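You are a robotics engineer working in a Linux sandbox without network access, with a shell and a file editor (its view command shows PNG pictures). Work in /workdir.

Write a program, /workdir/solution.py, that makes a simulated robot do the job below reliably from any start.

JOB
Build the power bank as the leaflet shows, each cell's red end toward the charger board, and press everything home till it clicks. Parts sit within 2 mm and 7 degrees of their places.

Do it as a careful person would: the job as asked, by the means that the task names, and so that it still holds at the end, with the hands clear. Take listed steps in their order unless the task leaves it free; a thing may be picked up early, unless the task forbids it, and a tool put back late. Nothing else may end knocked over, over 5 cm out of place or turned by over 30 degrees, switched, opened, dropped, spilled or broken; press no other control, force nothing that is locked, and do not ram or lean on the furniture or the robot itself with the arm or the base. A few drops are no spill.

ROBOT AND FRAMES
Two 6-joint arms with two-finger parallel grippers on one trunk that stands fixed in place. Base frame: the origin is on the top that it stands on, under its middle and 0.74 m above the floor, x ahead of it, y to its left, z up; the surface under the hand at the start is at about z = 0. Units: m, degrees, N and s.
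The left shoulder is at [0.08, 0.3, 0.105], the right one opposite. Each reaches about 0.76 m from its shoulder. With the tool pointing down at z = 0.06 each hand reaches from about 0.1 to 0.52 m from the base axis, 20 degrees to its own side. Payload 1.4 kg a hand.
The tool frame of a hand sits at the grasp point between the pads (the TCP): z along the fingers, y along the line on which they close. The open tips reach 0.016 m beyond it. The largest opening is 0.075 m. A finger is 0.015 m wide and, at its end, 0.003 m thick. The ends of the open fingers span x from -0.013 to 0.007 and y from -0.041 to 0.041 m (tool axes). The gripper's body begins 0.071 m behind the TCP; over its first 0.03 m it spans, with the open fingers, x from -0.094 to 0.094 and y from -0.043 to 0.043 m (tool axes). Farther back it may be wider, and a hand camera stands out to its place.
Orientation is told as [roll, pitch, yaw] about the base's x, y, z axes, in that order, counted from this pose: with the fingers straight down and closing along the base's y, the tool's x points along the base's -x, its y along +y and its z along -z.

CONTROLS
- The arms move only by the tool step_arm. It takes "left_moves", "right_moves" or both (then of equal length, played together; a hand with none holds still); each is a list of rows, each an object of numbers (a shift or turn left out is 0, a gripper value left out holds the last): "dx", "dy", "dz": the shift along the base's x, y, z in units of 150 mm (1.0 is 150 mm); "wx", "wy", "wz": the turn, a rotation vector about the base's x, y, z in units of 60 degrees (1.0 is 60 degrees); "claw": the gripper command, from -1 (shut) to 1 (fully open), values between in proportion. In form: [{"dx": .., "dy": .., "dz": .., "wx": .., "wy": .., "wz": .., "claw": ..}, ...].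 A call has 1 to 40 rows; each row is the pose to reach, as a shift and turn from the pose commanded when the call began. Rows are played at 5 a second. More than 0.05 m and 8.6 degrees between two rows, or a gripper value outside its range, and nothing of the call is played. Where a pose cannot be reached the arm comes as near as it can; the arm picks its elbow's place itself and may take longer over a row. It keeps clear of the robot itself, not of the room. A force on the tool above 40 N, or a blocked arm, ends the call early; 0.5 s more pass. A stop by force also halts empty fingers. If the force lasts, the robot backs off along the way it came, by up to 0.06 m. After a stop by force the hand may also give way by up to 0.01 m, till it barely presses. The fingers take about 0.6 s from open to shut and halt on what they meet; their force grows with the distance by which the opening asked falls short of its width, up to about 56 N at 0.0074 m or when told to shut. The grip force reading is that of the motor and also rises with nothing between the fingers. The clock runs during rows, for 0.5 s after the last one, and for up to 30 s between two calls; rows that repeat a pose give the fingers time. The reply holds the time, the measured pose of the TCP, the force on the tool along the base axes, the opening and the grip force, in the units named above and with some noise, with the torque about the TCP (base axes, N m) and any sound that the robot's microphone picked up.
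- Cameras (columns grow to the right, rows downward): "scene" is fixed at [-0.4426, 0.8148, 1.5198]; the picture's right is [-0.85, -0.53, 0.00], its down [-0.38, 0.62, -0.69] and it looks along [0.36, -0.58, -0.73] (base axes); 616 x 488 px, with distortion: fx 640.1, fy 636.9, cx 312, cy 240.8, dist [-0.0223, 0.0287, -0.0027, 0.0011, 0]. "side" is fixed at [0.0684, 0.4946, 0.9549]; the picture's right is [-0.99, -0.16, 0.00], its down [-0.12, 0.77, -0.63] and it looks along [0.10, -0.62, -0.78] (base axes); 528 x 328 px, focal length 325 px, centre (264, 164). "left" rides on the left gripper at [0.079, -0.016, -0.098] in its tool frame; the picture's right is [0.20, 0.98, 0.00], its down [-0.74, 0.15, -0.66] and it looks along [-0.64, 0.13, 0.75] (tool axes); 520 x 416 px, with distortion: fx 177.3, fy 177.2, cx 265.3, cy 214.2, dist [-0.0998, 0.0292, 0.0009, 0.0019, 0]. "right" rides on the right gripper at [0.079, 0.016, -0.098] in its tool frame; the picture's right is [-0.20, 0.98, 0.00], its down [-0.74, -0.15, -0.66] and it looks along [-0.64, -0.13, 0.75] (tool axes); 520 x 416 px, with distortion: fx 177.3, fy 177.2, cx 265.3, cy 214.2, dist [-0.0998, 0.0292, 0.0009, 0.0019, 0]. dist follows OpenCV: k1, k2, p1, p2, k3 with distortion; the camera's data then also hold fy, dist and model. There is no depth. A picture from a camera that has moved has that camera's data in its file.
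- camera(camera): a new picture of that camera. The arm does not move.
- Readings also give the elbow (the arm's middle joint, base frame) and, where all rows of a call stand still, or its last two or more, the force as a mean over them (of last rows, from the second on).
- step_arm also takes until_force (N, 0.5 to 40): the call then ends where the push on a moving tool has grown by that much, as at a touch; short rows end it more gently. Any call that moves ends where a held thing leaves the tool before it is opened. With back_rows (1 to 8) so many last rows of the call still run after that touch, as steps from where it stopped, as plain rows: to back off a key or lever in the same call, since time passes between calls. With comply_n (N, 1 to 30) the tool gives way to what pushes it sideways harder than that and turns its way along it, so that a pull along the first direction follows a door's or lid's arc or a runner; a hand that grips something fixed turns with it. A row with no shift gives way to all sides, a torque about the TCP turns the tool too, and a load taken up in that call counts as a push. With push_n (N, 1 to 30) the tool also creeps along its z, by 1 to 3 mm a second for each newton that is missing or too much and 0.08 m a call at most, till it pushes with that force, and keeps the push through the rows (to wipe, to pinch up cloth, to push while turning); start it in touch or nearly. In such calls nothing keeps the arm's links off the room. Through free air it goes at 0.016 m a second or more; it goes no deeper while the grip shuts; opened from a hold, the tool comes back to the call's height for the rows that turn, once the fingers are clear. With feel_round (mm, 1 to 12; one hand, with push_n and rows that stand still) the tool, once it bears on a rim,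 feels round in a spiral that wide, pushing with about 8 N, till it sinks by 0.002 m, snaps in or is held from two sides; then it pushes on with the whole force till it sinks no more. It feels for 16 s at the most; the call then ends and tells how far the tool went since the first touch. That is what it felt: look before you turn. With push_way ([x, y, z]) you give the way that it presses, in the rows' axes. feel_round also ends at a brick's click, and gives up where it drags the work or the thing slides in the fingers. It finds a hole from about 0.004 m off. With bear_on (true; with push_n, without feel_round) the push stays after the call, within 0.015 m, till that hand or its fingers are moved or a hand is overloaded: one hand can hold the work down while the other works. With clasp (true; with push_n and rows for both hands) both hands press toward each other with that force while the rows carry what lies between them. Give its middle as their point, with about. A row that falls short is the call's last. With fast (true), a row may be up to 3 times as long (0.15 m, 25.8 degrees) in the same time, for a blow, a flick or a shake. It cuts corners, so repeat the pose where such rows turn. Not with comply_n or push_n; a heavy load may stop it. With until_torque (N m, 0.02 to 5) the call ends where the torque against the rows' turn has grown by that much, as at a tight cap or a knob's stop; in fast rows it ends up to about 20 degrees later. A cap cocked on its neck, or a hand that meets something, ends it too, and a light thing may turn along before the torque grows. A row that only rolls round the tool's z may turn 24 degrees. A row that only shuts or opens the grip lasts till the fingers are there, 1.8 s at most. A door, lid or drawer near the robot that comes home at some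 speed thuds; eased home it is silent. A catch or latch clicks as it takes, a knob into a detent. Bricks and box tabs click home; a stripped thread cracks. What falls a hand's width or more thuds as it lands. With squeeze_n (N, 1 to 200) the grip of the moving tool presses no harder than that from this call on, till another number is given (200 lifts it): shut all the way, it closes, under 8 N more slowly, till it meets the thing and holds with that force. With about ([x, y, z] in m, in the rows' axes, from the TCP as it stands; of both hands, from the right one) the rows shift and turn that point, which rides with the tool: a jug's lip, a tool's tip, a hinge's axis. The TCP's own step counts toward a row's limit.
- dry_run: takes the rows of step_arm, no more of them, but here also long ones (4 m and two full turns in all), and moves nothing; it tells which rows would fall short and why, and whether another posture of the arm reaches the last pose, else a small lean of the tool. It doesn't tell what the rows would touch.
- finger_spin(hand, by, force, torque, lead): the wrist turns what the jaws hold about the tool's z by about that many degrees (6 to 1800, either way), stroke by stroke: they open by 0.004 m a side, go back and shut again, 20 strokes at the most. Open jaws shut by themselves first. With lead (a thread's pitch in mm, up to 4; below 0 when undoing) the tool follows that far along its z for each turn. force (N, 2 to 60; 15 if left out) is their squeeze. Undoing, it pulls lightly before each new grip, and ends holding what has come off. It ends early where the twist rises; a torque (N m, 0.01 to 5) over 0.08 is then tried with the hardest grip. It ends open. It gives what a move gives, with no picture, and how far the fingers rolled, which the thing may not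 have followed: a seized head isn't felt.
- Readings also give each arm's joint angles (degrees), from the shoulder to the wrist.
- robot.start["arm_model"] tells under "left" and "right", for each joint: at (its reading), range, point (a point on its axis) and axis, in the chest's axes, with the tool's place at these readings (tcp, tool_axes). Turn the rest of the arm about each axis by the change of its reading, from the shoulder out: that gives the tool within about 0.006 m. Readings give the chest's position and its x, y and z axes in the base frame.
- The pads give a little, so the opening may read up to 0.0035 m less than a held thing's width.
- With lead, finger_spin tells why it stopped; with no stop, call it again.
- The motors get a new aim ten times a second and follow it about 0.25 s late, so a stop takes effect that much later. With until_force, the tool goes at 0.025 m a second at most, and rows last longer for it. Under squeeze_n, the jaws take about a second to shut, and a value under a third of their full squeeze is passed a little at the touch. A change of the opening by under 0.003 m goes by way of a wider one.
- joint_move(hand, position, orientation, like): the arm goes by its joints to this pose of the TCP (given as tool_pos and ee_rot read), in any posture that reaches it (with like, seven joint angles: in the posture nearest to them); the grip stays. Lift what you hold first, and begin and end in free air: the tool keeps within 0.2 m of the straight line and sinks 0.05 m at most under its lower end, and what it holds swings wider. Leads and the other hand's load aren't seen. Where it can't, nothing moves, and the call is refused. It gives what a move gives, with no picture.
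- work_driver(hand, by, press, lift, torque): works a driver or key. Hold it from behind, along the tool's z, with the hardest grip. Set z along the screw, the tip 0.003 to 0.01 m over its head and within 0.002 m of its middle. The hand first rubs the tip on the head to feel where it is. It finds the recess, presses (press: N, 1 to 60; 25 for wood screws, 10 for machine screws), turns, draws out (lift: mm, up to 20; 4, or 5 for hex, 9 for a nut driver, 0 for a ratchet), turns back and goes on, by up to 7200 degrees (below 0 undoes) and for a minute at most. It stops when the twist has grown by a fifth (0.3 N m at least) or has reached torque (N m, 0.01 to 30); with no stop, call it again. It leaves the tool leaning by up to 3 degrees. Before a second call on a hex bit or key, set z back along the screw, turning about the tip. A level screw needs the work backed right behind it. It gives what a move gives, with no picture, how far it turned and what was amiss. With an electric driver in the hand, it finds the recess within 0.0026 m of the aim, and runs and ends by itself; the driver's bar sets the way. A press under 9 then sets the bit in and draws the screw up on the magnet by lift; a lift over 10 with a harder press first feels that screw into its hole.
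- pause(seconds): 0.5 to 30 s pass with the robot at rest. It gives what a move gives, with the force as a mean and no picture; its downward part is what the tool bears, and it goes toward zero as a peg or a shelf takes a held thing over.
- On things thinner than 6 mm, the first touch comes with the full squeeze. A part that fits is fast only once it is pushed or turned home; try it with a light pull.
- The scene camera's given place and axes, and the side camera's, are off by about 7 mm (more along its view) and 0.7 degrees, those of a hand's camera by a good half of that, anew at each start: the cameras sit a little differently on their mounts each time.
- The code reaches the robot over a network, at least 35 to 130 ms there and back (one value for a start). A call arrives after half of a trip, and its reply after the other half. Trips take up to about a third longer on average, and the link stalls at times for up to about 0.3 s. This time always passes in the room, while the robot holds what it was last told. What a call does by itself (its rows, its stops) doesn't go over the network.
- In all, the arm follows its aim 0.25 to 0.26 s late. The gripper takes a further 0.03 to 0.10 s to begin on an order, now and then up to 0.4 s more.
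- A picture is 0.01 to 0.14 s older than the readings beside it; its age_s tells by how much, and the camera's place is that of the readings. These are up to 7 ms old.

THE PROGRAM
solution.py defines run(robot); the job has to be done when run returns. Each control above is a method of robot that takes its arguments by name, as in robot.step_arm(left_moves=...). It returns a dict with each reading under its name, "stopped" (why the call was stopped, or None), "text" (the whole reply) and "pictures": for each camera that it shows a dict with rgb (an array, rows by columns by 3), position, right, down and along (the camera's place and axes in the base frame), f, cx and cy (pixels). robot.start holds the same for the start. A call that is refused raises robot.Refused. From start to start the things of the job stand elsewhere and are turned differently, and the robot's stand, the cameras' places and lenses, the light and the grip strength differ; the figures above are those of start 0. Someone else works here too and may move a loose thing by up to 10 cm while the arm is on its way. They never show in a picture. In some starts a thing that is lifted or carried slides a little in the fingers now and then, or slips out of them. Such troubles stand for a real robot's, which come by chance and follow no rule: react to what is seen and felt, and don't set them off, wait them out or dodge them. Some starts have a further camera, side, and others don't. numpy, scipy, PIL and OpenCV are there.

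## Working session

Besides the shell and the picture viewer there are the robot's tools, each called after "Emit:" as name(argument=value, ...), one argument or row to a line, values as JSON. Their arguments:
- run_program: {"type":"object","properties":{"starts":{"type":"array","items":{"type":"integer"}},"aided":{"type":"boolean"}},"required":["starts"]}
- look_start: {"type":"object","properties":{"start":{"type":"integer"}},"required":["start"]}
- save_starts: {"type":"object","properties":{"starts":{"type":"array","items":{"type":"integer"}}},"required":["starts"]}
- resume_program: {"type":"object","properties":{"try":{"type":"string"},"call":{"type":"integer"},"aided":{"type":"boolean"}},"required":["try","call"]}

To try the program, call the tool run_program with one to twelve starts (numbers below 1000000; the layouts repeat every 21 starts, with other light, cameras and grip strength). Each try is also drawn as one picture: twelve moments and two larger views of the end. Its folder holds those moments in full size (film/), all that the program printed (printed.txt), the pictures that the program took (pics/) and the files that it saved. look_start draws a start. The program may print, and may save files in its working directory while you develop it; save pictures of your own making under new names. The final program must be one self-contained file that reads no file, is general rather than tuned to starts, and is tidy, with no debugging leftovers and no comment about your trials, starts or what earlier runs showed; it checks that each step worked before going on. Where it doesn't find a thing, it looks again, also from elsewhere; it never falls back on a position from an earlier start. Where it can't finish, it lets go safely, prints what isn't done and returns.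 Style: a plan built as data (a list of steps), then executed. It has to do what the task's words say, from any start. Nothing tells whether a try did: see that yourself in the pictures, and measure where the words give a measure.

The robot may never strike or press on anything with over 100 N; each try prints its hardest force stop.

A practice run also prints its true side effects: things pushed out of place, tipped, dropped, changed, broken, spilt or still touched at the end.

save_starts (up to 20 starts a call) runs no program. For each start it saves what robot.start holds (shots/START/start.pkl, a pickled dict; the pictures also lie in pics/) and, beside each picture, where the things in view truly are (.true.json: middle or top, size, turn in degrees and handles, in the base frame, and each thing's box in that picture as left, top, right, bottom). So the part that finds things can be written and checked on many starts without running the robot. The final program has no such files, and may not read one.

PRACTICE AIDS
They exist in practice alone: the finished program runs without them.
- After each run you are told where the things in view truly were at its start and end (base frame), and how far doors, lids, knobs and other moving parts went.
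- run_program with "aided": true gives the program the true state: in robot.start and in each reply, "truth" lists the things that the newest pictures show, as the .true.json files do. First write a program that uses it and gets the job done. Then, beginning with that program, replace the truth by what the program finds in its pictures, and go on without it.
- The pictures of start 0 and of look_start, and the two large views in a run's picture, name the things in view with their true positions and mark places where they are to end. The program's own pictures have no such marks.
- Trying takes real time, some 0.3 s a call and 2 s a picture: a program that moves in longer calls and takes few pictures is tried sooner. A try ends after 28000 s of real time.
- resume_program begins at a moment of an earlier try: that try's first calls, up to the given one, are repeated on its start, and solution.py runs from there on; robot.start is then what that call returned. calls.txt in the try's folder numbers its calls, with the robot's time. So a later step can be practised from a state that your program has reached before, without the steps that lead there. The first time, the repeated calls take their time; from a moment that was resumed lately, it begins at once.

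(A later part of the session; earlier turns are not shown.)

```bash
cd /workdir; cat src/i_work.py
```

```text
# ---------------------------------------------------------------- the work

SQUEEZE = 15
SHELL_SIDES = Edges.joined(rectangle((-89, 89), (-34, 34), 5, 'white', 5)).points


@dataclass
class Step:
    """A part to put in.

    place: its seat in the shell's frame.
    stages: the poses, counted from the seat, through which it goes in; the first is clear of everything.
    presses: the points of it to press on, each with these forces (N) in turn.
    clicks: whether it clicks when it is home.
    peeps: how far aside to hold it for a look at the shell.
    """
    name: str
    kind: str
    place: tuple
    stages: list
    presses: list
    forces: tuple
    clicks: bool = True
    peeps: tuple = (0,)


class Builder(Bench):
    """Fetches the parts, puts them in and presses them home."""

    def __init__(self, robot, todo):
        super().__init__(robot, todo)
        self.placed, self.crowded, self.taken_from, self.fumbles = False, False, None, 0

    def landings(self, step, hold, grip):
        return landings(self.room, step.kind, hold, grip, [self.seat(step) @ stage for stage in step.stages], self.assembly())

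    def turn_for(self, step, hold, grip):
        """The turn with which a part that is held so can go to its seat, or None."""
        for _, turn in self.landings(step, hold, grip)[:3]:
            if self.can_reach(*(self.seat(step) @ step.stages[k] @ turn @ hold for k in (0, -1))):
                return turn
        return None

    def has_headroom(self, hand):
        """Whether the hand's body is over bare table wherever it comes as low as the holders."""
        balls = carry(hand, HAND_BALLS[headroom(hand) < 18, :3])
        return all(self.bare[length((TABLE - ball)[..., :2]) < 22].all() for ball in balls)

    def options(self, part, step):
        """Picks of the part, the easiest first: the cost, the pick, and how often the part has to be laid down on its way."""
        def rate(cost, pick):
            key = pick.hold.tobytes()
            if key not in costs:
                costs[key] = min((cost for cost, _ in self.landings(step, pick.hold, pick.grip)), default=np.inf)
            stops = 0 if costs[key] < np.inf else max(stops_for(part.kind, pick.hold), pick.stops)
            cost += RESTAGING * (stops - pick.stops) if stops else costs[key]
            cost += 3 * sum(np.allclose(pick.reach, reach) for reach in part.tried)
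            return [(cost, pick, stops)] if stops < 4 and self.has_headroom(part.pose @ pick.reach) else []

        costs, ways = {}, picks(self.room, part.kind, part.pose, self.others(part))
        if part.kind in ('cap', 'display') and self.in_shell(part.middle):
            ways = itertools.chain(ways, lane_picks(self.room, part.kind, part.pose, self.shell, self.others(part)))
        return cheapest_first(ways, rate)

    def lies_on_seat(self, part, step, height=3):
        error = min((offset(twin, self.seat(step)) for twin in twins(step.kind, part.pose)), key=length)
        return part.kind == step.kind and length(error[:2]) < 1.8 and error[2] < height and length(error[3:]) < 9

    def check_fallen_in(self, part):
        """A part that has fallen onto its own seat is left there, and so is one that has clicked into a later seat."""
        for step in self.todo if self.arm.clicked else self.todo[:1]:
            if part.strayed and self.fumbles < 3 and self.lies_on_seat(part, step):
                self.todo.sort(key=lambda other: other is not step)
                self.loose.remove(part)
                self.placed = True
                raise Trouble(f'the {part.kind} has fallen onto a seat')

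    def choose(self, step):
        """Finds a part for the step and looks at it closely; returns that part, its fit, and how to pick it."""
        for _ in range(8):
            part = self.find(step.kind)
            if fit := self.locate(part):
                self.check_fallen_in(part)
                for _, pick, stops in itertools.islice(self.options(part, step), 100):
                    if (self.can_reach(part.pose @ pick.reach, opening=pick.opening) and
                            (stops or self.turn_for(step, pick.hold, pick.grip) is not None)):
                        part.tried.append(pick.reach)
                        return part, fit, pick
                gap = SHAPES[part.kind].distance(carry(inverse(part.pose) @ self.shell, SHELL_SIDES)).min()
                if gap < 12 and not self.in_shell(part.middle):
                    self.crowded = True
                    raise Trouble(f'the {part.kind} lies too close to the shell')
                part.spurned = True
        raise Missing(f'no {step.kind} was found that can be reached')

    def is_handy(self, shell, limit):
        """Whether the arm's strain stays under the limit at all the seats still to fill, with the shell lying so."""
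        return all(any(self.room.strain(seat @ grip.hold(), load_of(grip.width, step.kind, grip.hold())) < limit
                       for seat in twins(step.kind, shell @ frame(step.place))
                       for grip in GRIPS[step.kind] if grip.fits and not grip.cost) for step in self.todo)

    def choose_shell(self, step):
        """If the shell lies awkwardly or in the way, and there is a better place: the shell, its fit, and how to pick it."""
        if self.crowded or not self.is_handy(self.shell, 2.6):
            self.crowded = False
            self.find_shell()
            shell = Part('shell', self.shell)
            for _, pick in itertools.islice(picks(self.room, 'shell', self.shell, self.others(shell)), 12):
                if (self.can_reach(self.shell @ pick.reach, opening=75) and
                        self.resting_place(step, shell, pick.hold, pick.grip) is not None):
                    return shell, Fit(self.shell, ARM_SLACK), pick
        return None

    def close_in(self, part, far, pick):
        """Brings the open fingers to just over the part, and sights it from there."""
        def near():
            top = carry(part.pose, SHAPES[part.kind].corners)[:, 2].max()
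            return drawn_back(part.pose @ pick.reach, load_of(pick.opening), top + 7)

        self.travel(near() @ frame((0, 0, -12)), pick.opening)
        for _ in range(3):
            self.arm.settle(near(), within=1.2)
            view = self.look()
            doubt = far.doubt + ARM_SLACK * (1, 1, 0.1, 0, 0, 1)
            close = view.fit(LOOKS[part.kind], far.pose, doubt, self.others(part), reach=3)
            if close.seen > 0.3 and close.support < 0.3:
                raise Trouble(f'the {part.kind} has moved')
            if close.support > 0.68:
                part.pose = close.pose
            if length((inverse(view.hand) @ near())[:2, 3]) < 1.8:
                break

    def gripping(self, grip):
        return max(1.5, grip.width - 4.5) < self.arm.opening

    def pick_up(self, part, pick):
        arm, hand, roomy = self.arm, part.pose @ pick.reach, pick.opening > pick.grip.width + 7
        arm.glide(hand, pace=6, shake=0.6 * roomy)
        arm.make_up(hand, 1.6)
        if pick.grip.width < 6:
            arm.grip(pick.grip.width + 1.3, SQUEEZE)
        arm.grip(0, SQUEEZE)
        part.strayed, self.taken_from = True, hand
        if not self.gripping(pick.grip) or arm.opening > pick.widest:
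            arm.grip(pick.opening)
            raise Trouble(f'the grip on the {part.kind} failed')
        slip = (inverse(hand) @ arm.pose)[:3, 3] * (1, 0, 1)
        self.loose = [other for other in self.loose if other is not part]
        self.held, self.grip, self.fumbles = Part(part.kind, inverse(pick.hold @ frame(slip))), pick.grip, 0
        arm.glide(raised(hand, 12))

    def bare_poses(self, kind, rest):
        """Poses in which a thing would lie on bare table with room all round, the handiest first."""
        spots = TABLE[::3, ::3]
        shell = SHAPES['shell'].distance(carry(inverse(self.shell), TABLE))
        free = self.bare | (shell < 8) if kind == 'shell' else self.bare & (shell > 0)
        for part in self.loose:
            if part.worth:
                free &= SHAPES[part.kind].distance(carry(inverse(part.pose), TABLE + (0, 0, part.middle[2]))) > 2
        room = 5 * cv2.distanceTransform(np.pad(free, 1).astype(np.uint8), cv2.DIST_L2, 5)[1:-1, 1:-1]
        turns, costs = [frame(turn=(0, 0, yaw)) @ rest for yaw in range(0, 360, 15)], []
        for turn in turns:
            outline = cv2.convexHull(np.rint(carry(turn, SHAPES[kind].corners)[:, 1::-1] / 5).astype(np.int32) + 20)
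            margin = cv2.erode(room, cv2.fillConvexPoly(np.zeros((41, 41), np.uint8), outline, 1))[::3, ::3]
            out = spots - self.arm.chain.foot
            cost = np.abs(length(out) - 250) / 60 + np.abs(unit(out) @ turn[:3, 0]) / 2
            if kind == 'shell':
                cost += length(spots - self.shell[:3, 3]) / 60 + angle_between(turn[:3, 0], self.shell[:3, 0]) / 90
            costs.append(np.where((margin > 12) & (spots[..., 0] > 10) & (spots[..., 1] < -20), cost + np.maximum(25 - margin, 0) / 5, np.inf))
        for index in np.argsort(costs, axis=None)[:np.isfinite(costs).sum()]:
            k, i, j = np.unravel_index(index, np.shape(costs))
            yield frame(spots[i, j]) @ turns[k]

    def resting_place(self, step, thing, hold, grip):
        """A pose on the bare table for a thing that is held so, if possible one that takes the work further; or None."""
        def within_reach(pose):
            hand = pose @ hold
            return (self.room.strain(hand, load) < limit and self.room.strain(drawn_back(hand, load, CRUISE), load) < limit and
                    finger_room(hand, (opening,), self.others(thing)) > 2 and self.has_headroom(hand))

        def helps(pose):
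            if thing.kind == 'shell':
                return self.is_handy(pose, 1.8)
            return next(self.options(Part(thing.kind, laid_flat(pose)), step), [np.inf])[-1] < stops

        load, opening = load_of(grip.width, thing.kind, hold), min(grip.width + 10, 75)
        for rest, stops in rests(thing.kind, hold):
            limit = 4 if tilt(rest @ hold) < 30 else 12
            poses, others = itertools.tee(filter(within_reach, itertools.islice(self.bare_poses(thing.kind, rest), 3000)))
            poses = itertools.chain(filter(helps, itertools.islice(poses, 1000 if thing.kind == 'shell' else 60)), others if self.held else ())
            for pose in itertools.islice(poses, 40):
                if self.can_reach(pose @ hold, opening=opening):
                    return pose
        return None

    def put_down(self, step):
        """Lays the held thing on the table."""
        kind = self.held.kind
        for _ in range(5):
            if (pose := self.resting_place(step, self.held, inverse(self.held.pose), self.grip)) is None:
                break
            self.travel(raised(pose @ inverse(self.held.pose), CRUISE))
            view = self.look()
            self.sight_held(view, GRIPPED)
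            under = carry(pose, SHAPES[kind].corners) * (1, 1, 0)
            shown = view.shows_table(under[view.in_sight(under, self.in_hand(view))])
            if not len(shown) or shown.mean() > 0.8:
                hand = pose @ inverse(self.held.pose)
                hand = raised(hand, max(0, 0.5 - finger_room(hand, (self.grip.width,), [], 0)))
                self.arm.settle(raised(hand, 6), within=1.5)
                self.arm.glide(hand, pace=4)
                self.arm.grip(max(self.grip.width, self.arm.opening) + 10)
                self.leave(laid_flat(pose))
                return self.withdraw(hand)
            self.votes[0, length((TABLE - pose[:3, 3])[..., :2]) < 20] = 1
        raise Trouble(f'there is no room to lay the {kind} down')

    def leave(self, pose):
        """Takes note that the thing that was held now lies at about this pose."""
        if self.held.kind == 'shell':
            self.shell = levelled(pose)
        else:
            self.loose.append(Part(self.held.kind, pose, 20, strayed=True))
        self.held = None

    def withdraw(self, hand):
        self.arm.glide(drawn_back(hand, self.load(), 36))

    def fetch(self, step):
        """Gets a part into the hand so that it can go to its seat; returns its turn there."""
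        for _ in range(5):
            if not self.held:
                part, far, pick = self.choose_shell(step) or self.choose(step)
                self.close_in(part, far, pick)
                self.pick_up(part, pick)
            if self.held.kind == step.kind and (turn := self.turn_for(step, inverse(self.held.pose), self.grip)) is not None:
                return turn
            self.put_down(step)
        raise Trouble(f'the {step.kind} cannot be turned to suit its seat')

    def hand_at(self, step, stage, turn):
        """The hand's pose for a stage of the step, as low as the fingers have room to go."""
        hand = self.seat(step) @ stage @ turn @ inverse(self.held.pose)
        return raised(hand, min(22, drop_height(hand, self.grip, self.assembly())))

    def peep(self, step, turn, aside):
        """Carries the part over the shell, and sights both; returns the shell's pose."""
        for _ in range(3):
            hand = self.hand_at(step, frame((0, aside, 0)) @ step.stages[0], turn)
            self.travel(raised(hand, max(0, CRUISE - 2 - carry(hand, self.load())[:, 2].min())))
            view = self.look()
            if not self.sight_held(view, GRIPPED):
                raise Trouble(f'the {step.kind} is not where it was gripped')
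            if self.sight_shell(view):
                return self.shell
            self.find_shell()
        raise Trouble('the shell is not seen from over the seat')

    def align(self, step, turn):
        """Brings the held part to just over its seat."""
        poses = []
        for aside in step.peeps:
            with contextlib.suppress(Unreachable):
                poses.append(self.peep(step, turn, aside))
        if not poses or length(offset(poses[0], poses[-1])) > 5:
            raise Trouble('the shell has moved')
        self.shell = nudged(poses[0], offset(poses[-1], poses[0]) / 2)
        for _ in range(5):
            self.arm.settle(self.hand_at(step, step.stages[0], turn), within=0.5)
            view = self.look()
            if not self.sight_held(view, STEADY) or not (any(step.peeps) or self.sight_shell(view)):
                raise Trouble(f'the {step.kind} or the shell has moved')
            if length(offset(view.hand, self.hand_at(step, step.stages[0], turn))[:2]) < 0.6:
                break

    def lower(self, hand):
        """Moves the held part on in short stretches, shaking it in; tells whether it got there."""
        start = self.arm.chain.pose(self.arm.goal)
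        way = offset(hand, start)
        for share in np.linspace(0, 1, int(length(way[:3]) / 8) + 2)[1:]:
            pose = nudged(start, share * way)
            for shake in (0.6, 1):
                self.arm.glide(pose, pace=4, shake=shake)
                if self.arm.pose[2, 3] - pose[2, 3] < 2.3:
                    break
            else:
                return False
        return True

    def kept_in_grip(self):
        """Whether the held part has stayed put between the pads, as far as a picture tells."""
        before = self.held.pose
        self.sight_held(self.look(), STEADY, self.assembly())
        change = offset(self.held.pose, before)
        return length(change[:3]) < 2.5 and length(change[3:]) < 6

    def insert(self, step, turn):
        self.align(step, turn)
        hands = [self.hand_at(step, stage, turn) for stage in step.stages[1:]]
        lowered = all(map(self.lower, hands))
        if lowered and len(hands) == 1:
            self.arm.make_up(raised(hands[0], self.arm.pose[2, 3] - hands[0][2, 3]), 0.8)
        if not (lowered and self.kept_in_grip() or self.arm.clicked):
            raise Trouble(f'the {step.kind} does not go in')
        self.held, self.placed = None, True
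        self.arm.grip(self.grip.width + self.grip.slack)
        self.withdraw(hands[-1])

    def pressing_pose(self, step, point):
        """The shut hand on a point of the seated part; it keeps clear of the rest, and crosses a part that is thin."""
        def cost(hand):
            thin = np.ptp(carry(inverse(hand) @ self.seat(step), SHAPES[step.kind].corners)[:, 1]) < 6
            return (self.room.strain(hand, load_of(0)) + length(offset(hand, now)[3:]) / 60 + tilt(hand) / 6 +
                    9 * thin + 9 * (finger_room(hand, (0,), self.assembly()) < 0.3))

        now = self.arm.pose
        return min((self.seat(step) @ Grip(point, yaw, 0, -2).hold(pitch)
                    for yaw in range(0, 360, 90) for pitch in either_way((0, 12, 24))), key=cost)

    def press(self, step, point):
        """Presses on a point of the part with the shut fingertips, harder each time, until it clicks.

        Tells whether the fingertips met the part at the height that it has on its seat.
        """
        arm, hand, load = self.arm, self.pressing_pose(step, point), load_of(0)
        near, heard = drawn_back(hand, load, max(hand[2, 3] + 8, 31)), len(arm.sounds)
        if length(offset(near, arm.pose)[3:]) > 30:
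            self.travel(drawn_back(hand, load, CRUISE), 0)
        arm.settle(near, 0, within=1)
        arm.glide(hand, pace=4)
        level = True
        for force in step.forces:
            if len(arm.sounds) > heard or not level:
                break
            arm.push(hand, force)
            level = -4.5 < arm.pose[2, 3] - hand[2, 3] < 3.5
        arm.play([arm.solve(hand)])
        self.withdraw(hand)
        return level

    def seems_placed(self, step):
        """Whether a picture leaves it likely that the part lies on its seat."""
        view = self.look()
        self.sight_shell(view)
        fit = view.fit(LOOKS[step.kind], self.seat(step), SEATED, self.assembly())
        return fit.support > 0.3 or fit.seen < 0.3

    def fasten(self, step):
        """Presses the placed part home; tells whether it is there."""
        arm = self.arm
        level = all(arm.clicked or self.seems_placed(step) and self.press(step, point) for point in step.presses)
        if 'pop' in arm.sounds and arm.sounds.count('snap') < 2 and step.kind != 'lid':
            self.mend()
        self.fumbles += arm.sounds.count('pop')
        return arm.clicked or level and not step.clicks

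    def mend(self):
        """A pop may have come from a part that was seated earlier: presses on these, the latest first, until one clicks back."""
        arm, heard = self.arm, len(self.arm.sounds)
        for step in reversed(self.done):
            if step.clicks and arm.fastened(heard) < 1:
                self.press(step, step.presses[-1])
        mended = arm.fastened(heard) > 0
        del arm.sounds[heard:]
        if mended:
            arm.sounds.remove('pop')

    def examine(self, step):
        """Looks at a part that was not felt to go home; tells whether it is home all the same.

        Unless it lies well and is worth pressing again, it counts as loose.
        """
        if step.kind != 'lid':
            self.find_shell()
        part = Part(step.kind, self.seat(step), 20, strayed=True)
        self.loose.append(part)
        self.fumbles += 1
        self.placed = bool(self.locate(part)) and self.lies_on_seat(part, step) and (self.fumbles < 3 or not step.clicks)
        if self.placed:
            self.loose.remove(part)
        return self.placed and not step.clicks

    def recover(self):
        """After a mishap: rises clear and finds the arm's aim again; notes a part that is lost, or needs a new grip."""
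        arm, hand = self.arm, self.arm.pose
        with contextlib.suppress(Trouble):
            arm.grip(0 if self.held or arm.opening < 1.5 else arm.opening + 3)
        with contextlib.suppress(Trouble):
            arm.settle(drawn_back(hand, self.load(), CRUISE), within=1, tries=4)
        self.fumbles += 1
        if self.held and not self.gripping(self.grip):
            pose = laid_flat(hand @ self.held.pose)
            self.leave(raised(pose, 11 * self.in_shell(pose[:3, 3]) - underside(self.held.kind, pose)))
        elif self.held and self.fumbles > 2:
            self.grip = replace(self.grip, fits=False)

    def do_next(self):
        """Carries the next step out, trying again after each mishap; returns that step."""
        self.placed, self.arm.sounds, patience = False, [], 12
        while patience > 0:
            step, patience = self.todo[0], patience - 1
            try:
                if not self.placed:
                    turn = self.fetch(step)
                    self.arm.sounds = []
                    self.insert(step, turn)
                if self.fasten(step) or self.examine(step):
                    if self.arm.fastened() < step.clicks:
                        print(f'{step.name}: a part has popped loose and has not clicked back')
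                    self.done.append(self.todo.pop(0))
                    return step
            except Trouble as trouble:
                print(f'{step.name}: {trouble}')
                patience -= 3 * isinstance(trouble, Missing)
                self.recover()
        raise Trouble(f'the {step.name} could not be put in')

    def stand_clear(self):
        """Lays down what the hand still holds, if need be where it came from, and lifts the hand away."""
        if self.held:
            with contextlib.suppress(Trouble):
                self.put_down(self.todo[0])
        if self.held:
            with contextlib.suppress(Trouble):
                self.travel(raised(self.taken_from, 1))
                self.arm.grip(self.grip.width + 6)
                self.held = None
        with contextlib.suppress(Trouble):
            next(self.looks_from([raised(pose, 30) for pose in self.outlooks(FIRST_LOOKS)]), None)
```

```bash
cd /workdir; cat src/h_bench.py src/j_plan.py
```

```text
# ---------------------------------------------------------------- the bench

# Places to look from: bearing and distance from the arm's foot, the hand's yaw and its pitch.
FIRST_LOOKS = [(45, 200, 0, 0), (20, 200, 0, 0), (-5, 200, 0, 0), (-30, 200, 0, 0)]
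FURTHER_LOOKS = [(-55, 200, 0, 0), (-80, 190, 20, 0), (-55, 350, 0, -12), (-35, 400, 0, -15), (-5, 370, 0, -12),
                 (25, 390, 0, -15), (50, 330, 0, -10), (65, 200, 0, 0), (45, 150, -60, 0), (-45, 150, 60, 0)]

# What one search after another adds to these places, so that each sees the table from elsewhere.
SEARCHES = [(0, 0, 0, 0), (10, 30, -35, 0), (-10, 30, 35, 0)]

# The hand's yaw, pitch and roll, and its distance, for the looks at the shell that calibrate the arm.
TOUR = [(0, 0, 0, 60), (45, -20, 0, 70), (95, 0, 0, 60), (55, 15, 0, 80), (10, 0, 20, 70), (0, 22, 0, 70),
        (-10, 0, -20, 70), (-55, 15, 0, 80), (-95, 0, 0, 60), (-45, -20, 0, 70), (0, -25, 0, 80)]

ROUGH = spread(20, 20, 10, 4, 4, 8)
ARM_SLACK = spread(0.6, 0.6, 0.6, 0.3, 0.3, 0.3)
RESTING = spread(4, 4, 1, 0.6, 0.6, 4)
SEATED = spread(1, 1, 1.5, 2, 2, 2)
GRIPPED = spread(0.7, 0.6, 0.8, 0.7, 0.7, 0.9)
STEADY = spread(0.2, 0.6, 0.25, 0.7, 0.4, 0.9)
SLID = spread(0.8, 0.6, 4, 0.7, 1, 0.9)
SWUNG = spread(0, 0, 0, 0, 8, 0)
TABLE = np.stack(np.meshgrid(np.arange(-60, 540, 5.0), np.arange(-740, 100, 5.0), [0], indexing='ij'), -1)[:, :, 0]


def camera_pose(picture):
    return from_axes(1000 * np.array(picture['position']), picture['right'], picture['down'], picture['along'])


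@dataclass(eq=False)
class Part:
    kind: str
    pose: np.ndarray
    worth: float = 0.0
    strayed: bool = False
    spurned: bool = False
    tried: list = field(default_factory=list)

    @property
    def body(self):
        return SHAPES[self.kind], self.pose

    @property
    def middle(self):
        return carry(self.pose, SHAPES[self.kind].middle)

    def overlaps(self, other):
        if other.kind == self.kind and length((other.middle - self.middle)[:2]) < 16:
            return True
        return any(SHAPES[a.kind].distance(carry(inverse(a.pose), b.middle)) < 3 for a, b in ((self, other), (other, self)))


@dataclass
class Posture:
    """A way in which a part may lie, flat or askew, with the sights that have borne it out."""
    kind: str
    pose: np.ndarray
    askew: bool
    sights: list = field(default_factory=list)

    @property
    def weight(self):
        return (1 - 0.1 * self.askew) * sum(merit(fit) for _, fit in self.sights)

    @property
    def fit(self):
        return functools.reduce(blended, [view.loosened(fit, ARM_SLACK) for view, fit in self.sights])

    def follow(self, views, others):
        leans = [(8, 0, 0), (-8, 0, 0), (0, 8, 0), (0, -8, 0)] * self.askew
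        for view in views:
            poses = [turned(self.pose, turn) for turn in [(0, 0, yaw) for yaw in (-6, -3, 0, 3, 6)] + leans]
            span = 8 if self.sights and not self.askew else 12
            if fit := best_fit(view, self.kind, poses, span, ASKEW if self.askew else None, others):
                self.sights.append((view, fit))
                self.pose = self.fit.pose
        return self


def postures(kind, pose, strayed):
    """The ways in which a part that is roughly known may lie."""
    ways = [Posture(kind, pose, True)] * strayed
    return ways + [Posture(kind, laid_flat(pose), False)] * int(not strayed or length(offset(laid_flat(pose), pose)) < 15)


class Bench:
    """Moves the hand about, and keeps what its camera has shown of the things on the table."""

    def __init__(self, robot, todo):
        self.robot, self.arm, self.todo = robot, Arm(robot), todo
        self.room = Room(self.arm)
        picture = robot.start['pictures']['right']
        self.lens, self.gains = Lens(picture), np.ones(3, np.float32)
        self.mount = self.given = inverse(self.arm.reading @ TIP) @ camera_pose(picture)
        self.shell = None
        self.loose = []
        self.done = []
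        self.held = self.grip = None
        self.searches = 0
        self.votes = np.zeros((2, *TABLE.shape[:2]))

    @property
    def bare(self):
        """Which spots of the table are bare, by the views' votes against and for."""
        return self.votes[1] > 0.5 * self.votes[0]

    def assembly(self):
        """The shell and what is seated in it."""
        return [(SHAPES['shell'], self.shell)] + [(SHAPES[step.kind], self.seat(step)) for step in self.done]

    def seat(self, step):
        return self.shell @ frame(step.place)

    def others(self, but=None):
        bodies = [part.body for part in self.loose if part is not but and part.worth > 0.2]
        return bodies if but and but.kind == 'shell' else bodies + self.assembly()

    def load(self, opening=None):
        """The corners of the fingers and of the held part, whose pose is kept in the hand's frame."""
        opening = max(self.arm.opening, opening or 0)
        return load_of(opening, self.held.kind, inverse(self.held.pose)) if self.held else load_of(opening)

    def in_hand(self, view):
        return [(SHAPES[self.held.kind], view.hand @ self.held.pose)] if self.held else []

    def way(self, pose, opening=None):
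        """Joint angles that lead to the pose over the top of everything on the table."""
        chain, start, load = self.arm.chain, self.arm.goal, self.load(opening)
        up = chain.solve(drawn_back(chain.pose(start), load, CRUISE), start)
        over, goal = chain.solve(drawn_back(pose, load, CRUISE)), chain.solve(pose)
        if over is None or goal is None:
            raise Unreachable('a pose is out of reach')
        up = start if up is None else up
        rise, sink = (self.room.leg(a, b) if np.abs(a - b).max() > 0.3 else [] for a, b in ((start, up), (over, goal)))
        for route in self.room.routes(up, over, load):
            if self.arm.allows(rise + route + sink, opening):
                return rise + route + sink
        raise Unreachable('there is no clear way')

    def can_reach(self, *poses, opening=None):
        try:
            return all(self.way(pose, opening) is not None for pose in poses)
        except Unreachable:
            return False

    def travel(self, pose, opening=None):
        self.arm.play(self.way(pose, opening), opening)

    def look(self):
        reply = self.robot.camera(camera='right')
        self.arm.listen(reply)
        picture = reply['pictures']['right']
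        joints = self.arm.told.solve(camera_pose(picture) @ inverse(self.given), self.arm.joints)
        return View(picture['rgb'] * self.gains, self.lens, joints, self.arm.chain.pose(joints), self.mount, self.arm.opening)

    def looks_from(self, poses, openings=(None,)):
        """The views from those of the poses that the arm can take."""
        for pose, opening in zip(poses, itertools.cycle(openings)):
            if self.room.strain(pose, self.load(opening)) < np.inf:
                with contextlib.suppress(Unreachable):
                    self.travel(pose, opening)
                    yield self.look()

    def outlooks(self, places):
        return [frame(self.arm.chain.foot + distance * direction(bearing) + (0, 0, 110), (0, 0, bearing + yaw)) @
                frame(turn=(0, pitch, 0)) @ DOWN for bearing, distance, yaw, pitch in places]

    def search(self, openings=(None,)):
        """Views of all the table."""
        yield from self.looks_from(self.outlooks(np.add(FIRST_LOOKS + FURTHER_LOOKS, SEARCHES[self.searches % 3])), openings)
        self.searches += 1

    def tour(self):
        bearing = heading(self.shell[:3, 3] - self.arm.chain.foot)
        poses = [frame(self.shell[:3, 3] + (0, 0, 24), (0, 0, bearing + yaw)) @ frame(turn=(roll, pitch, 0)) @ DOWN @
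                 frame((ahead, 0, -distance)) for ahead in (-30, -85, 25) for yaw, pitch, roll, distance in TOUR]
        return [drawn_back(pose, load_of(75), CRUISE + 25) for pose in poses]

    def get_bearings(self):
        """Finds the camera's true place on the hand, the arm's errors, the room and the parts."""
        views = list(self.looks_from(self.outlooks(FIRST_LOOKS), (75, 15)))
        self.balance(views)
        self.fit_mount(views)
        further = self.looks_from(self.outlooks(FURTHER_LOOKS))
        while not self.calibrate(views):
            views.append(next(further, None))
            if views[-1] is None:
                raise Trouble('the shell is nowhere to be seen')
        for _ in range(4):
            tour = list(itertools.islice(self.looks_from(self.tour(), (75, 15)), len(TOUR)))
            self.fit_mount(views + tour)
            agreeing = self.calibrate(tour + views)
            views = tour + views[:12]
            self.room.measure(views)
            if agreeing >= 10:
                break
            views = list(self.looks_from(self.outlooks(FIRST_LOOKS), (75, 15)))
            self.calibrate(views)
        else:
            raise Trouble('the views of the shell do not agree')
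        further = list(self.looks_from(self.outlooks(FURTHER_LOOKS), (15,)))
        self.room.measure(views + further)
        for view in views + further:
            self.notice(view, 600 * (view in views[-4:] + further))

    def balance(self, views):
        """Sets the gains that make the gripper's body grey and the table middling bright, in these views too."""
        pictures = np.array([view.rgb for view in views])
        grey = pictures[:, 375:410, 260:330].mean((0, 1, 2))
        self.gains = (grey[1] / grey * 160 / np.percentile(pictures[..., 1], 60)).astype(np.float32)
        for view in views:
            view.rgb *= self.gains

    def fit_mount(self, views):
        self.mount = find_mount(views, self.given)
        for view in views:
            view.mount = self.mount

    def calibrate(self, views):
        """Fits the arm's errors and the shell's pose to the views; tells how many of them agree."""
        sights = [(view, fit) for view in views
                  for fit in sightings(view, 'shell', lambda spot: spot[0] < 450 and spot[1] < 0, ROUGH, 6)
                  if fit.support > 0.75 and fit.seen > 0.5]
        if not sights:
            return 0
        self.shell, misfits = self.arm.chain.calibrate(sights)
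        for view in views:
            view.hand = self.arm.chain.pose(view.joints)
        return (misfits < 4).sum() if np.mean(misfits < 4) > 0.7 else 1

    def in_shell(self, spot):
        return (np.abs(carry(inverse(self.shell), spot)[:2]) < (89, 34)).all()

    def on_table(self, view, spot):
        """Whether a part of the kit can lie where the view shows this spot: not on a leaflet, nor among the other kit."""
        return (spot[0] > 0 and length(spot - self.arm.chain.foot) < 620 and carry(inverse(self.room.wall), spot)[0] > -750 and
                self.room.gaps(np.linspace(view.camera[:3, 3], spot, 40)).min() > 0)

    def notice(self, view, within=600, strayed=None):
        """Takes note of the bare table and the loose parts near the hand; the strayed kind may also be in the shell."""
        def wanted(spot):
            near = length((spot - view.hand[:3, 3])[:2]) < within
            return near and self.on_table(view, spot) and (anyhow or not self.in_shell(spot))

        shown = view.shows_table(TABLE.reshape(-1, 3)).reshape(TABLE.shape[:2])
        self.votes += np.array([shown == 0, shown == 1]) * length(TABLE - view.camera[:3, 3]) ** -4
        for kind, anyhow in [*dict.fromkeys((step.kind, False) for step in self.todo)] + [(strayed, True)] * bool(strayed):
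            for fit in sightings(view, kind, wanted, strayed=anyhow, others=self.others() * anyhow):
                part = Part(kind, fit.pose, merit(fit) ** 4 * 200 / length(fit.pose[:3, 3] - view.camera[:3, 3]), anyhow)
                if not self.is_seated(part):
                    self.note(part)

    def is_seated(self, part):
        return any(length(Part(step.kind, self.seat(step)).middle - part.middle) < 12 for step in self.done if step.kind == part.kind)

    def note(self, part):
        """Adds the part to the loose ones, unless one that was seen better lies in its place, or it has been spurned."""
        rivals = [old for old in self.loose if old.overlaps(part)]
        if all(part.worth > 0.7 * old.worth and not old.spurned if old.kind == part.kind else part.worth > old.worth for old in rivals):
            self.loose = [old for old in self.loose if old not in rivals] + [part]

    def find(self, kind):
        """A loose part of that kind: one that has strayed, else the likeliest. Looks round if none is known."""
        views = self.search((15,))
        while not (known := [part for part in self.loose if part.kind == kind and not part.spurned]):
            view = next(views, None)
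            if view is None:
                self.loose = [part for part in self.loose if part.kind != kind]
                raise Missing(f'no {kind} is to be seen within reach')
            self.notice(view, strayed=kind)
        return max(known, key=lambda part: (part.strayed, part.worth))

    def vantages(self, part, eyes):
        """Poses of the hand from which the camera shows the part whole, and otherwise than from these eyes."""
        load, now, options = load_of(75), self.arm.pose, []
        bearing = heading(part.middle - self.arm.chain.foot)
        for yaw, pitch, x, y in itertools.product(range(-90, 91, 30), (0, -20, 20), (-30, 15, 55, 95), (-105, -50, 16, 80, 135)):
            pose = frame(part.middle, (0, 0, bearing + yaw)) @ frame(turn=(0, pitch, 0)) @ DOWN @ frame((-x, -y, -30))
            pose = drawn_back(pose, load, CRUISE + 8)
            ray = part.middle - carry(pose, self.mount[:3, 3])
            apart = min((angle_between(part.middle - eye, ray) for eye in eyes), default=90)
            edgewise = max(0, 0.57 - abs(unit(ray) @ part.pose[:3, 0])) * ('strip' in part.kind)
            options.append((max(0, 40 - apart) / 4 + length(ray) / 25 + 25 * edgewise + abs(pitch) / 20 +
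                            abs(wrapped(heading(pose[:3, 0]) - heading(now[:3, 0]))) / 60, pose))

        def rated(cost, pose):
            view, corners = View(None, self.lens, None, pose, self.mount, 75), carry(part.pose, SHAPES[part.kind].corners)
            if view.in_sight(corners).mean() < 0.6:
                return np.inf, pose
            return cost + 12 * (1 - view.in_sight(corners, self.assembly()).mean()) + self.room.strain(pose, load), pose

        options = itertools.starmap(rated, sorted(options, key=first))
        return [pose for _, pose in sorted(itertools.islice(filter(lambda o: o[0] < np.inf, options), 16), key=first)]

    def watch(self, part):
        """Looks at a loose part from two sides, or four if it has strayed; returns the views, and its likely postures."""
        def near(spot):
            return length((spot - part.middle)[:2]) < (50 if part.strayed else 15)

        views, ways, shown = [], postures(part.kind, part.pose, part.strayed), 0
        while shown < 2 + 2 * part.strayed and len(views) < (5 if shown else 3):
            eyes = [view.camera[:3, 3] for view in views]
            if not (view := next(self.looks_from(self.vantages(part, eyes), (75,)), None)):
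                break
            views.append(view)
            if self.in_shell(part.middle):
                self.sight_shell(view)
            for way in ways:
                way.follow([view], self.assembly())
            if len(lies(part.kind, part.strayed)) > 1:
                ways += [way.follow(views[::-1], self.assembly())
                         for fit in sightings(view, part.kind, near, strayed=part.strayed, others=self.others(part))
                         for way in postures(part.kind, fit.pose, part.strayed)]
            likeliest = max(ways, key=lambda way: way.weight)
            if shown := len(likeliest.sights):
                part.pose, part.worth = likeliest.pose, 9
        return views, sorted((way for way in ways if way.sights), key=lambda way: -way.weight)[:6]

    def locate(self, part):
        """Finds just how a loose part lies; returns its fit, or spurns the part if it is not there."""
        views, ways = self.watch(part)
        score, fit = max((self.fused(way, views) for way in ways), key=first, default=(0, None))
        if fit and not part.strayed and score < 0.3:
            part.strayed = True
            return self.locate(part)
        if score < (LEAST_SCORE.get(part.kind, 0.6) if part.strayed else 0.3) or self.is_seated(Part(part.kind, fit.pose)):
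            part.spurned, part.worth = True, 0
            for view in views:
                self.notice(view, strayed=part.kind if part.strayed else None)
            return None
        if part.strayed or abs(fit.pose[2, 2]) < 0.5:
            fit.pose = right_way_round(part.kind, fit.pose, views, self.assembly())
        part.pose = fit.pose
        self.notice(views[-1], 150)
        return fit

    def fused(self, way, views):
        """How well all the views bear a posture out, and the fit that its sights give together."""
        if way.askew and (again := Posture(way.kind, way.pose, True).follow(views, self.assembly())).sights:
            way = again
        fit = way.fit
        if not way.askew and not self.in_shell(fit.pose[:3, 3]):
            fit = on_its_level(way.kind, fit, np.mean([table_round(view, way.kind, seen.pose) for view, seen in way.sights]))
        checks = [view.fit(LOOKS[way.kind], fit.pose, ARM_SLACK, self.assembly(), reach=2) for view in views]
        return (1 - 0.15 * way.askew) * sum(check.support ** 3 * check.seen ** 0.3 for check in checks), fit

    def sight_shell(self, view):
        """Updates the shell's pose from the view; tells whether it shows the shell."""
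        others = self.assembly()[1:] + self.in_hand(view)
        level = levelled(self.shell, self.shell[2, 3])
        fit = view.fit(SHAPES['shell'], level, RESTING, others, self.shell)
        for turns, span in (((-3, 0, 3), 8), (range(-12, 13, 3), 25)):
            if fit.support < 0.88:
                found = best_fit(view, 'shell', [level @ frame(turn=(0, 0, turn)) for turn in turns], span, RESTING, others)
                fit = max(filter(None, (fit, found)), key=merit)
        shown = fit.seen > 0.17 and fit.support > (0.68 if length(offset(fit.pose, self.shell)) < 3 else 0.8)
        if shown:
            self.shell = fit.pose
        return shown

    def find_shell(self):
        """Looks for the shell round where it was, and then all over the table."""
        hint, = HINTS['shell']
        for view in itertools.chain(self.looks_from(self.tour()[::5]), self.search()):
            old = self.shell
            guesses = [frame((*middle[:2], 0), (0, 0, angle + 180 * (abs(wrapped(angle - heading(old[:3, 0]))) > 90)))
                       for middle, long, short, angle in view.patches(hint.colour, hint.anchor[2])
                       if hint.long[0] < long < hint.long[1] and hint.short[0] < short < hint.short[1]]
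            for self.shell in [old] + guesses:
                if self.sight_shell(view):
                    return
            self.shell = old
        raise Missing('the shell is nowhere to be seen')

    def sight_held(self, view, doubt, others=()):
        """Updates the held part's pose in the hand from the view; tells whether it shows the part.

        The pads keep the part square between them: it can only have slid along them or, if it is long, swung.
        """
        held, shape = self.held, SHAPES[self.held.kind]
        pose = view.hand @ held.pose
        axes = np.kron(np.eye(2), view.hand[:3, :3])
        axes[:3, 3:] = np.radians(np.cross(axes[3:, 3:].T, pose[:3, 3] - view.hand[:3, 3])).T
        fit = view.fit(shape, pose, axes @ doubt @ axes.T, others)
        moved = abs(offset(inverse(view.hand) @ fit.pose, held.pose)[2]) > 1.3
        margin = 0.3 if 'strip' in held.kind else -0.01 if moved else 0.12
        if fit.support + margin < 0.97 or margin < 0:
            long = np.ptp(carry(held.pose, shape.corners)[:, 0]) > 40
            starts = [raised(view.hand @ frame(turn=(0, swing, 0)) @ held.pose, -drop)
                      for swing in (range(-24, 25, 6) if long else (0,)) for drop in range(-4, 11, 2)]
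            wide = axes @ (SLID + long * SWUNG) @ axes.T
            slipped = max((view.fit(shape, pose, wide, others, start, 3)
                           for start in view.search(shape, starts, 0.5, others)), key=merit, default=fit)
            if slipped.support > fit.support + margin and slipped.seen > 0.24:
                fit = slipped
        if fit.support > 0.45:
            held.pose = nudged(held.pose, offset(inverse(view.hand) @ fit.pose, held.pose) * (1, 0, 1, 0, 1, 0))
        return fit.support > 0.45


# ---------------------------------------------------------------- the plan

GENTLY = (3, 5, 6.5, 8, 9, 10, 11, 12, 13, 14.5, 16, 18)
FIRMLY = (4, 8, 12, 16, 20, 24)
HARD = (8, 14, 20, 24, 28, 32)


def straight_down(height):
    return [frame((0, 0, height)), frame()]


def one_end_first(way):
    """A cell has little room between the strips: one end dips in and slides up to its strip, then the rest follows."""
    return [frame((way * x, 0, z), (0, way * 8, 0)) for x, z in ((-3, 24.5), (-3, 14.5), (2, 14.5), (2, 5))]


def turned_in(way, beyond):
    """A strip only just fits between the walls: it enters turned, is squared up, and slides that way to its backing."""
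    start, end = -14 * way, beyond * way
    return [frame((x, 0, z), (0, 0, yaw)) for x, z, yaw in ((start, 24, 22), (start, 9.8, 22), (end, 9.8, 0), (end / 2, 0, 0))]


def make_plan():
    """The leaflet's steps, in its order."""
    plan = [Step('charger board', 'board', (-73.7, 0, 8.4), straight_down(20), [(0, 3, 1.6), (-4.5, 21, 7.3)], FIRMLY),
            Step('button cap', 'cap', (-68.3, -11.3, 12.7), [frame((0, 0, z)) for z in (9, 0.8, 2.4)], [(0, 0, 15)], GENTLY),
            Step('display', 'display', (-73.6, 3, 9.6), straight_down(19), [(0, 0, 15.2)], GENTLY)]
    plan += [Step(kind, kind, (x, 0, 3.9), turned_in(way, beyond), [(-5 * way, y, 17) for y in (20, -20)], (4, 7), clicks=False)
             for kind, x, way, beyond in (('red strip', -56, -1, 1.2), ('yellow strip', 14, 0, 0), ('black strip', 84, 1, 1.7))]
    plan += [Step(f'{lane} cell of the {row} row', 'cell', (x, y, 12.9), one_end_first(way), [(0, 0, 9), (20, 0, 9)], FIRMLY)
             for row, x, way in (('first', -21, -1), ('second', 49, 1))
             for lane, y in (('middle', 0), ('right', -22.05), ('left', 22.05))]
    plan += [Step(f'{row} strap', 'strap', (x, 0, 17.7), straight_down(10), [(0, y, 6) for y in (0, 22, -22)], FIRMLY)
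             for row, x in (('first', -21), ('second', 49))]
    return plan + [Step('lid', 'lid', (0, 0, 21), straight_down(9), [(45, 0, 5.4), (30, 20, 5.4), (30, -20, 5.4)], HARD,
                        peeps=(45, -45))]


def run(robot):
    plan = make_plan()
    builder = Builder(robot, plan)
    try:
        builder.get_bearings()
        while plan:
            print(f'{builder.do_next().name}: in place')
    except (Trouble, robot.Refused) as trouble:
        print(f'Stopped: {trouble}. Not done: {", ".join(step.name for step in plan)}.')
    builder.stand_clear()
```

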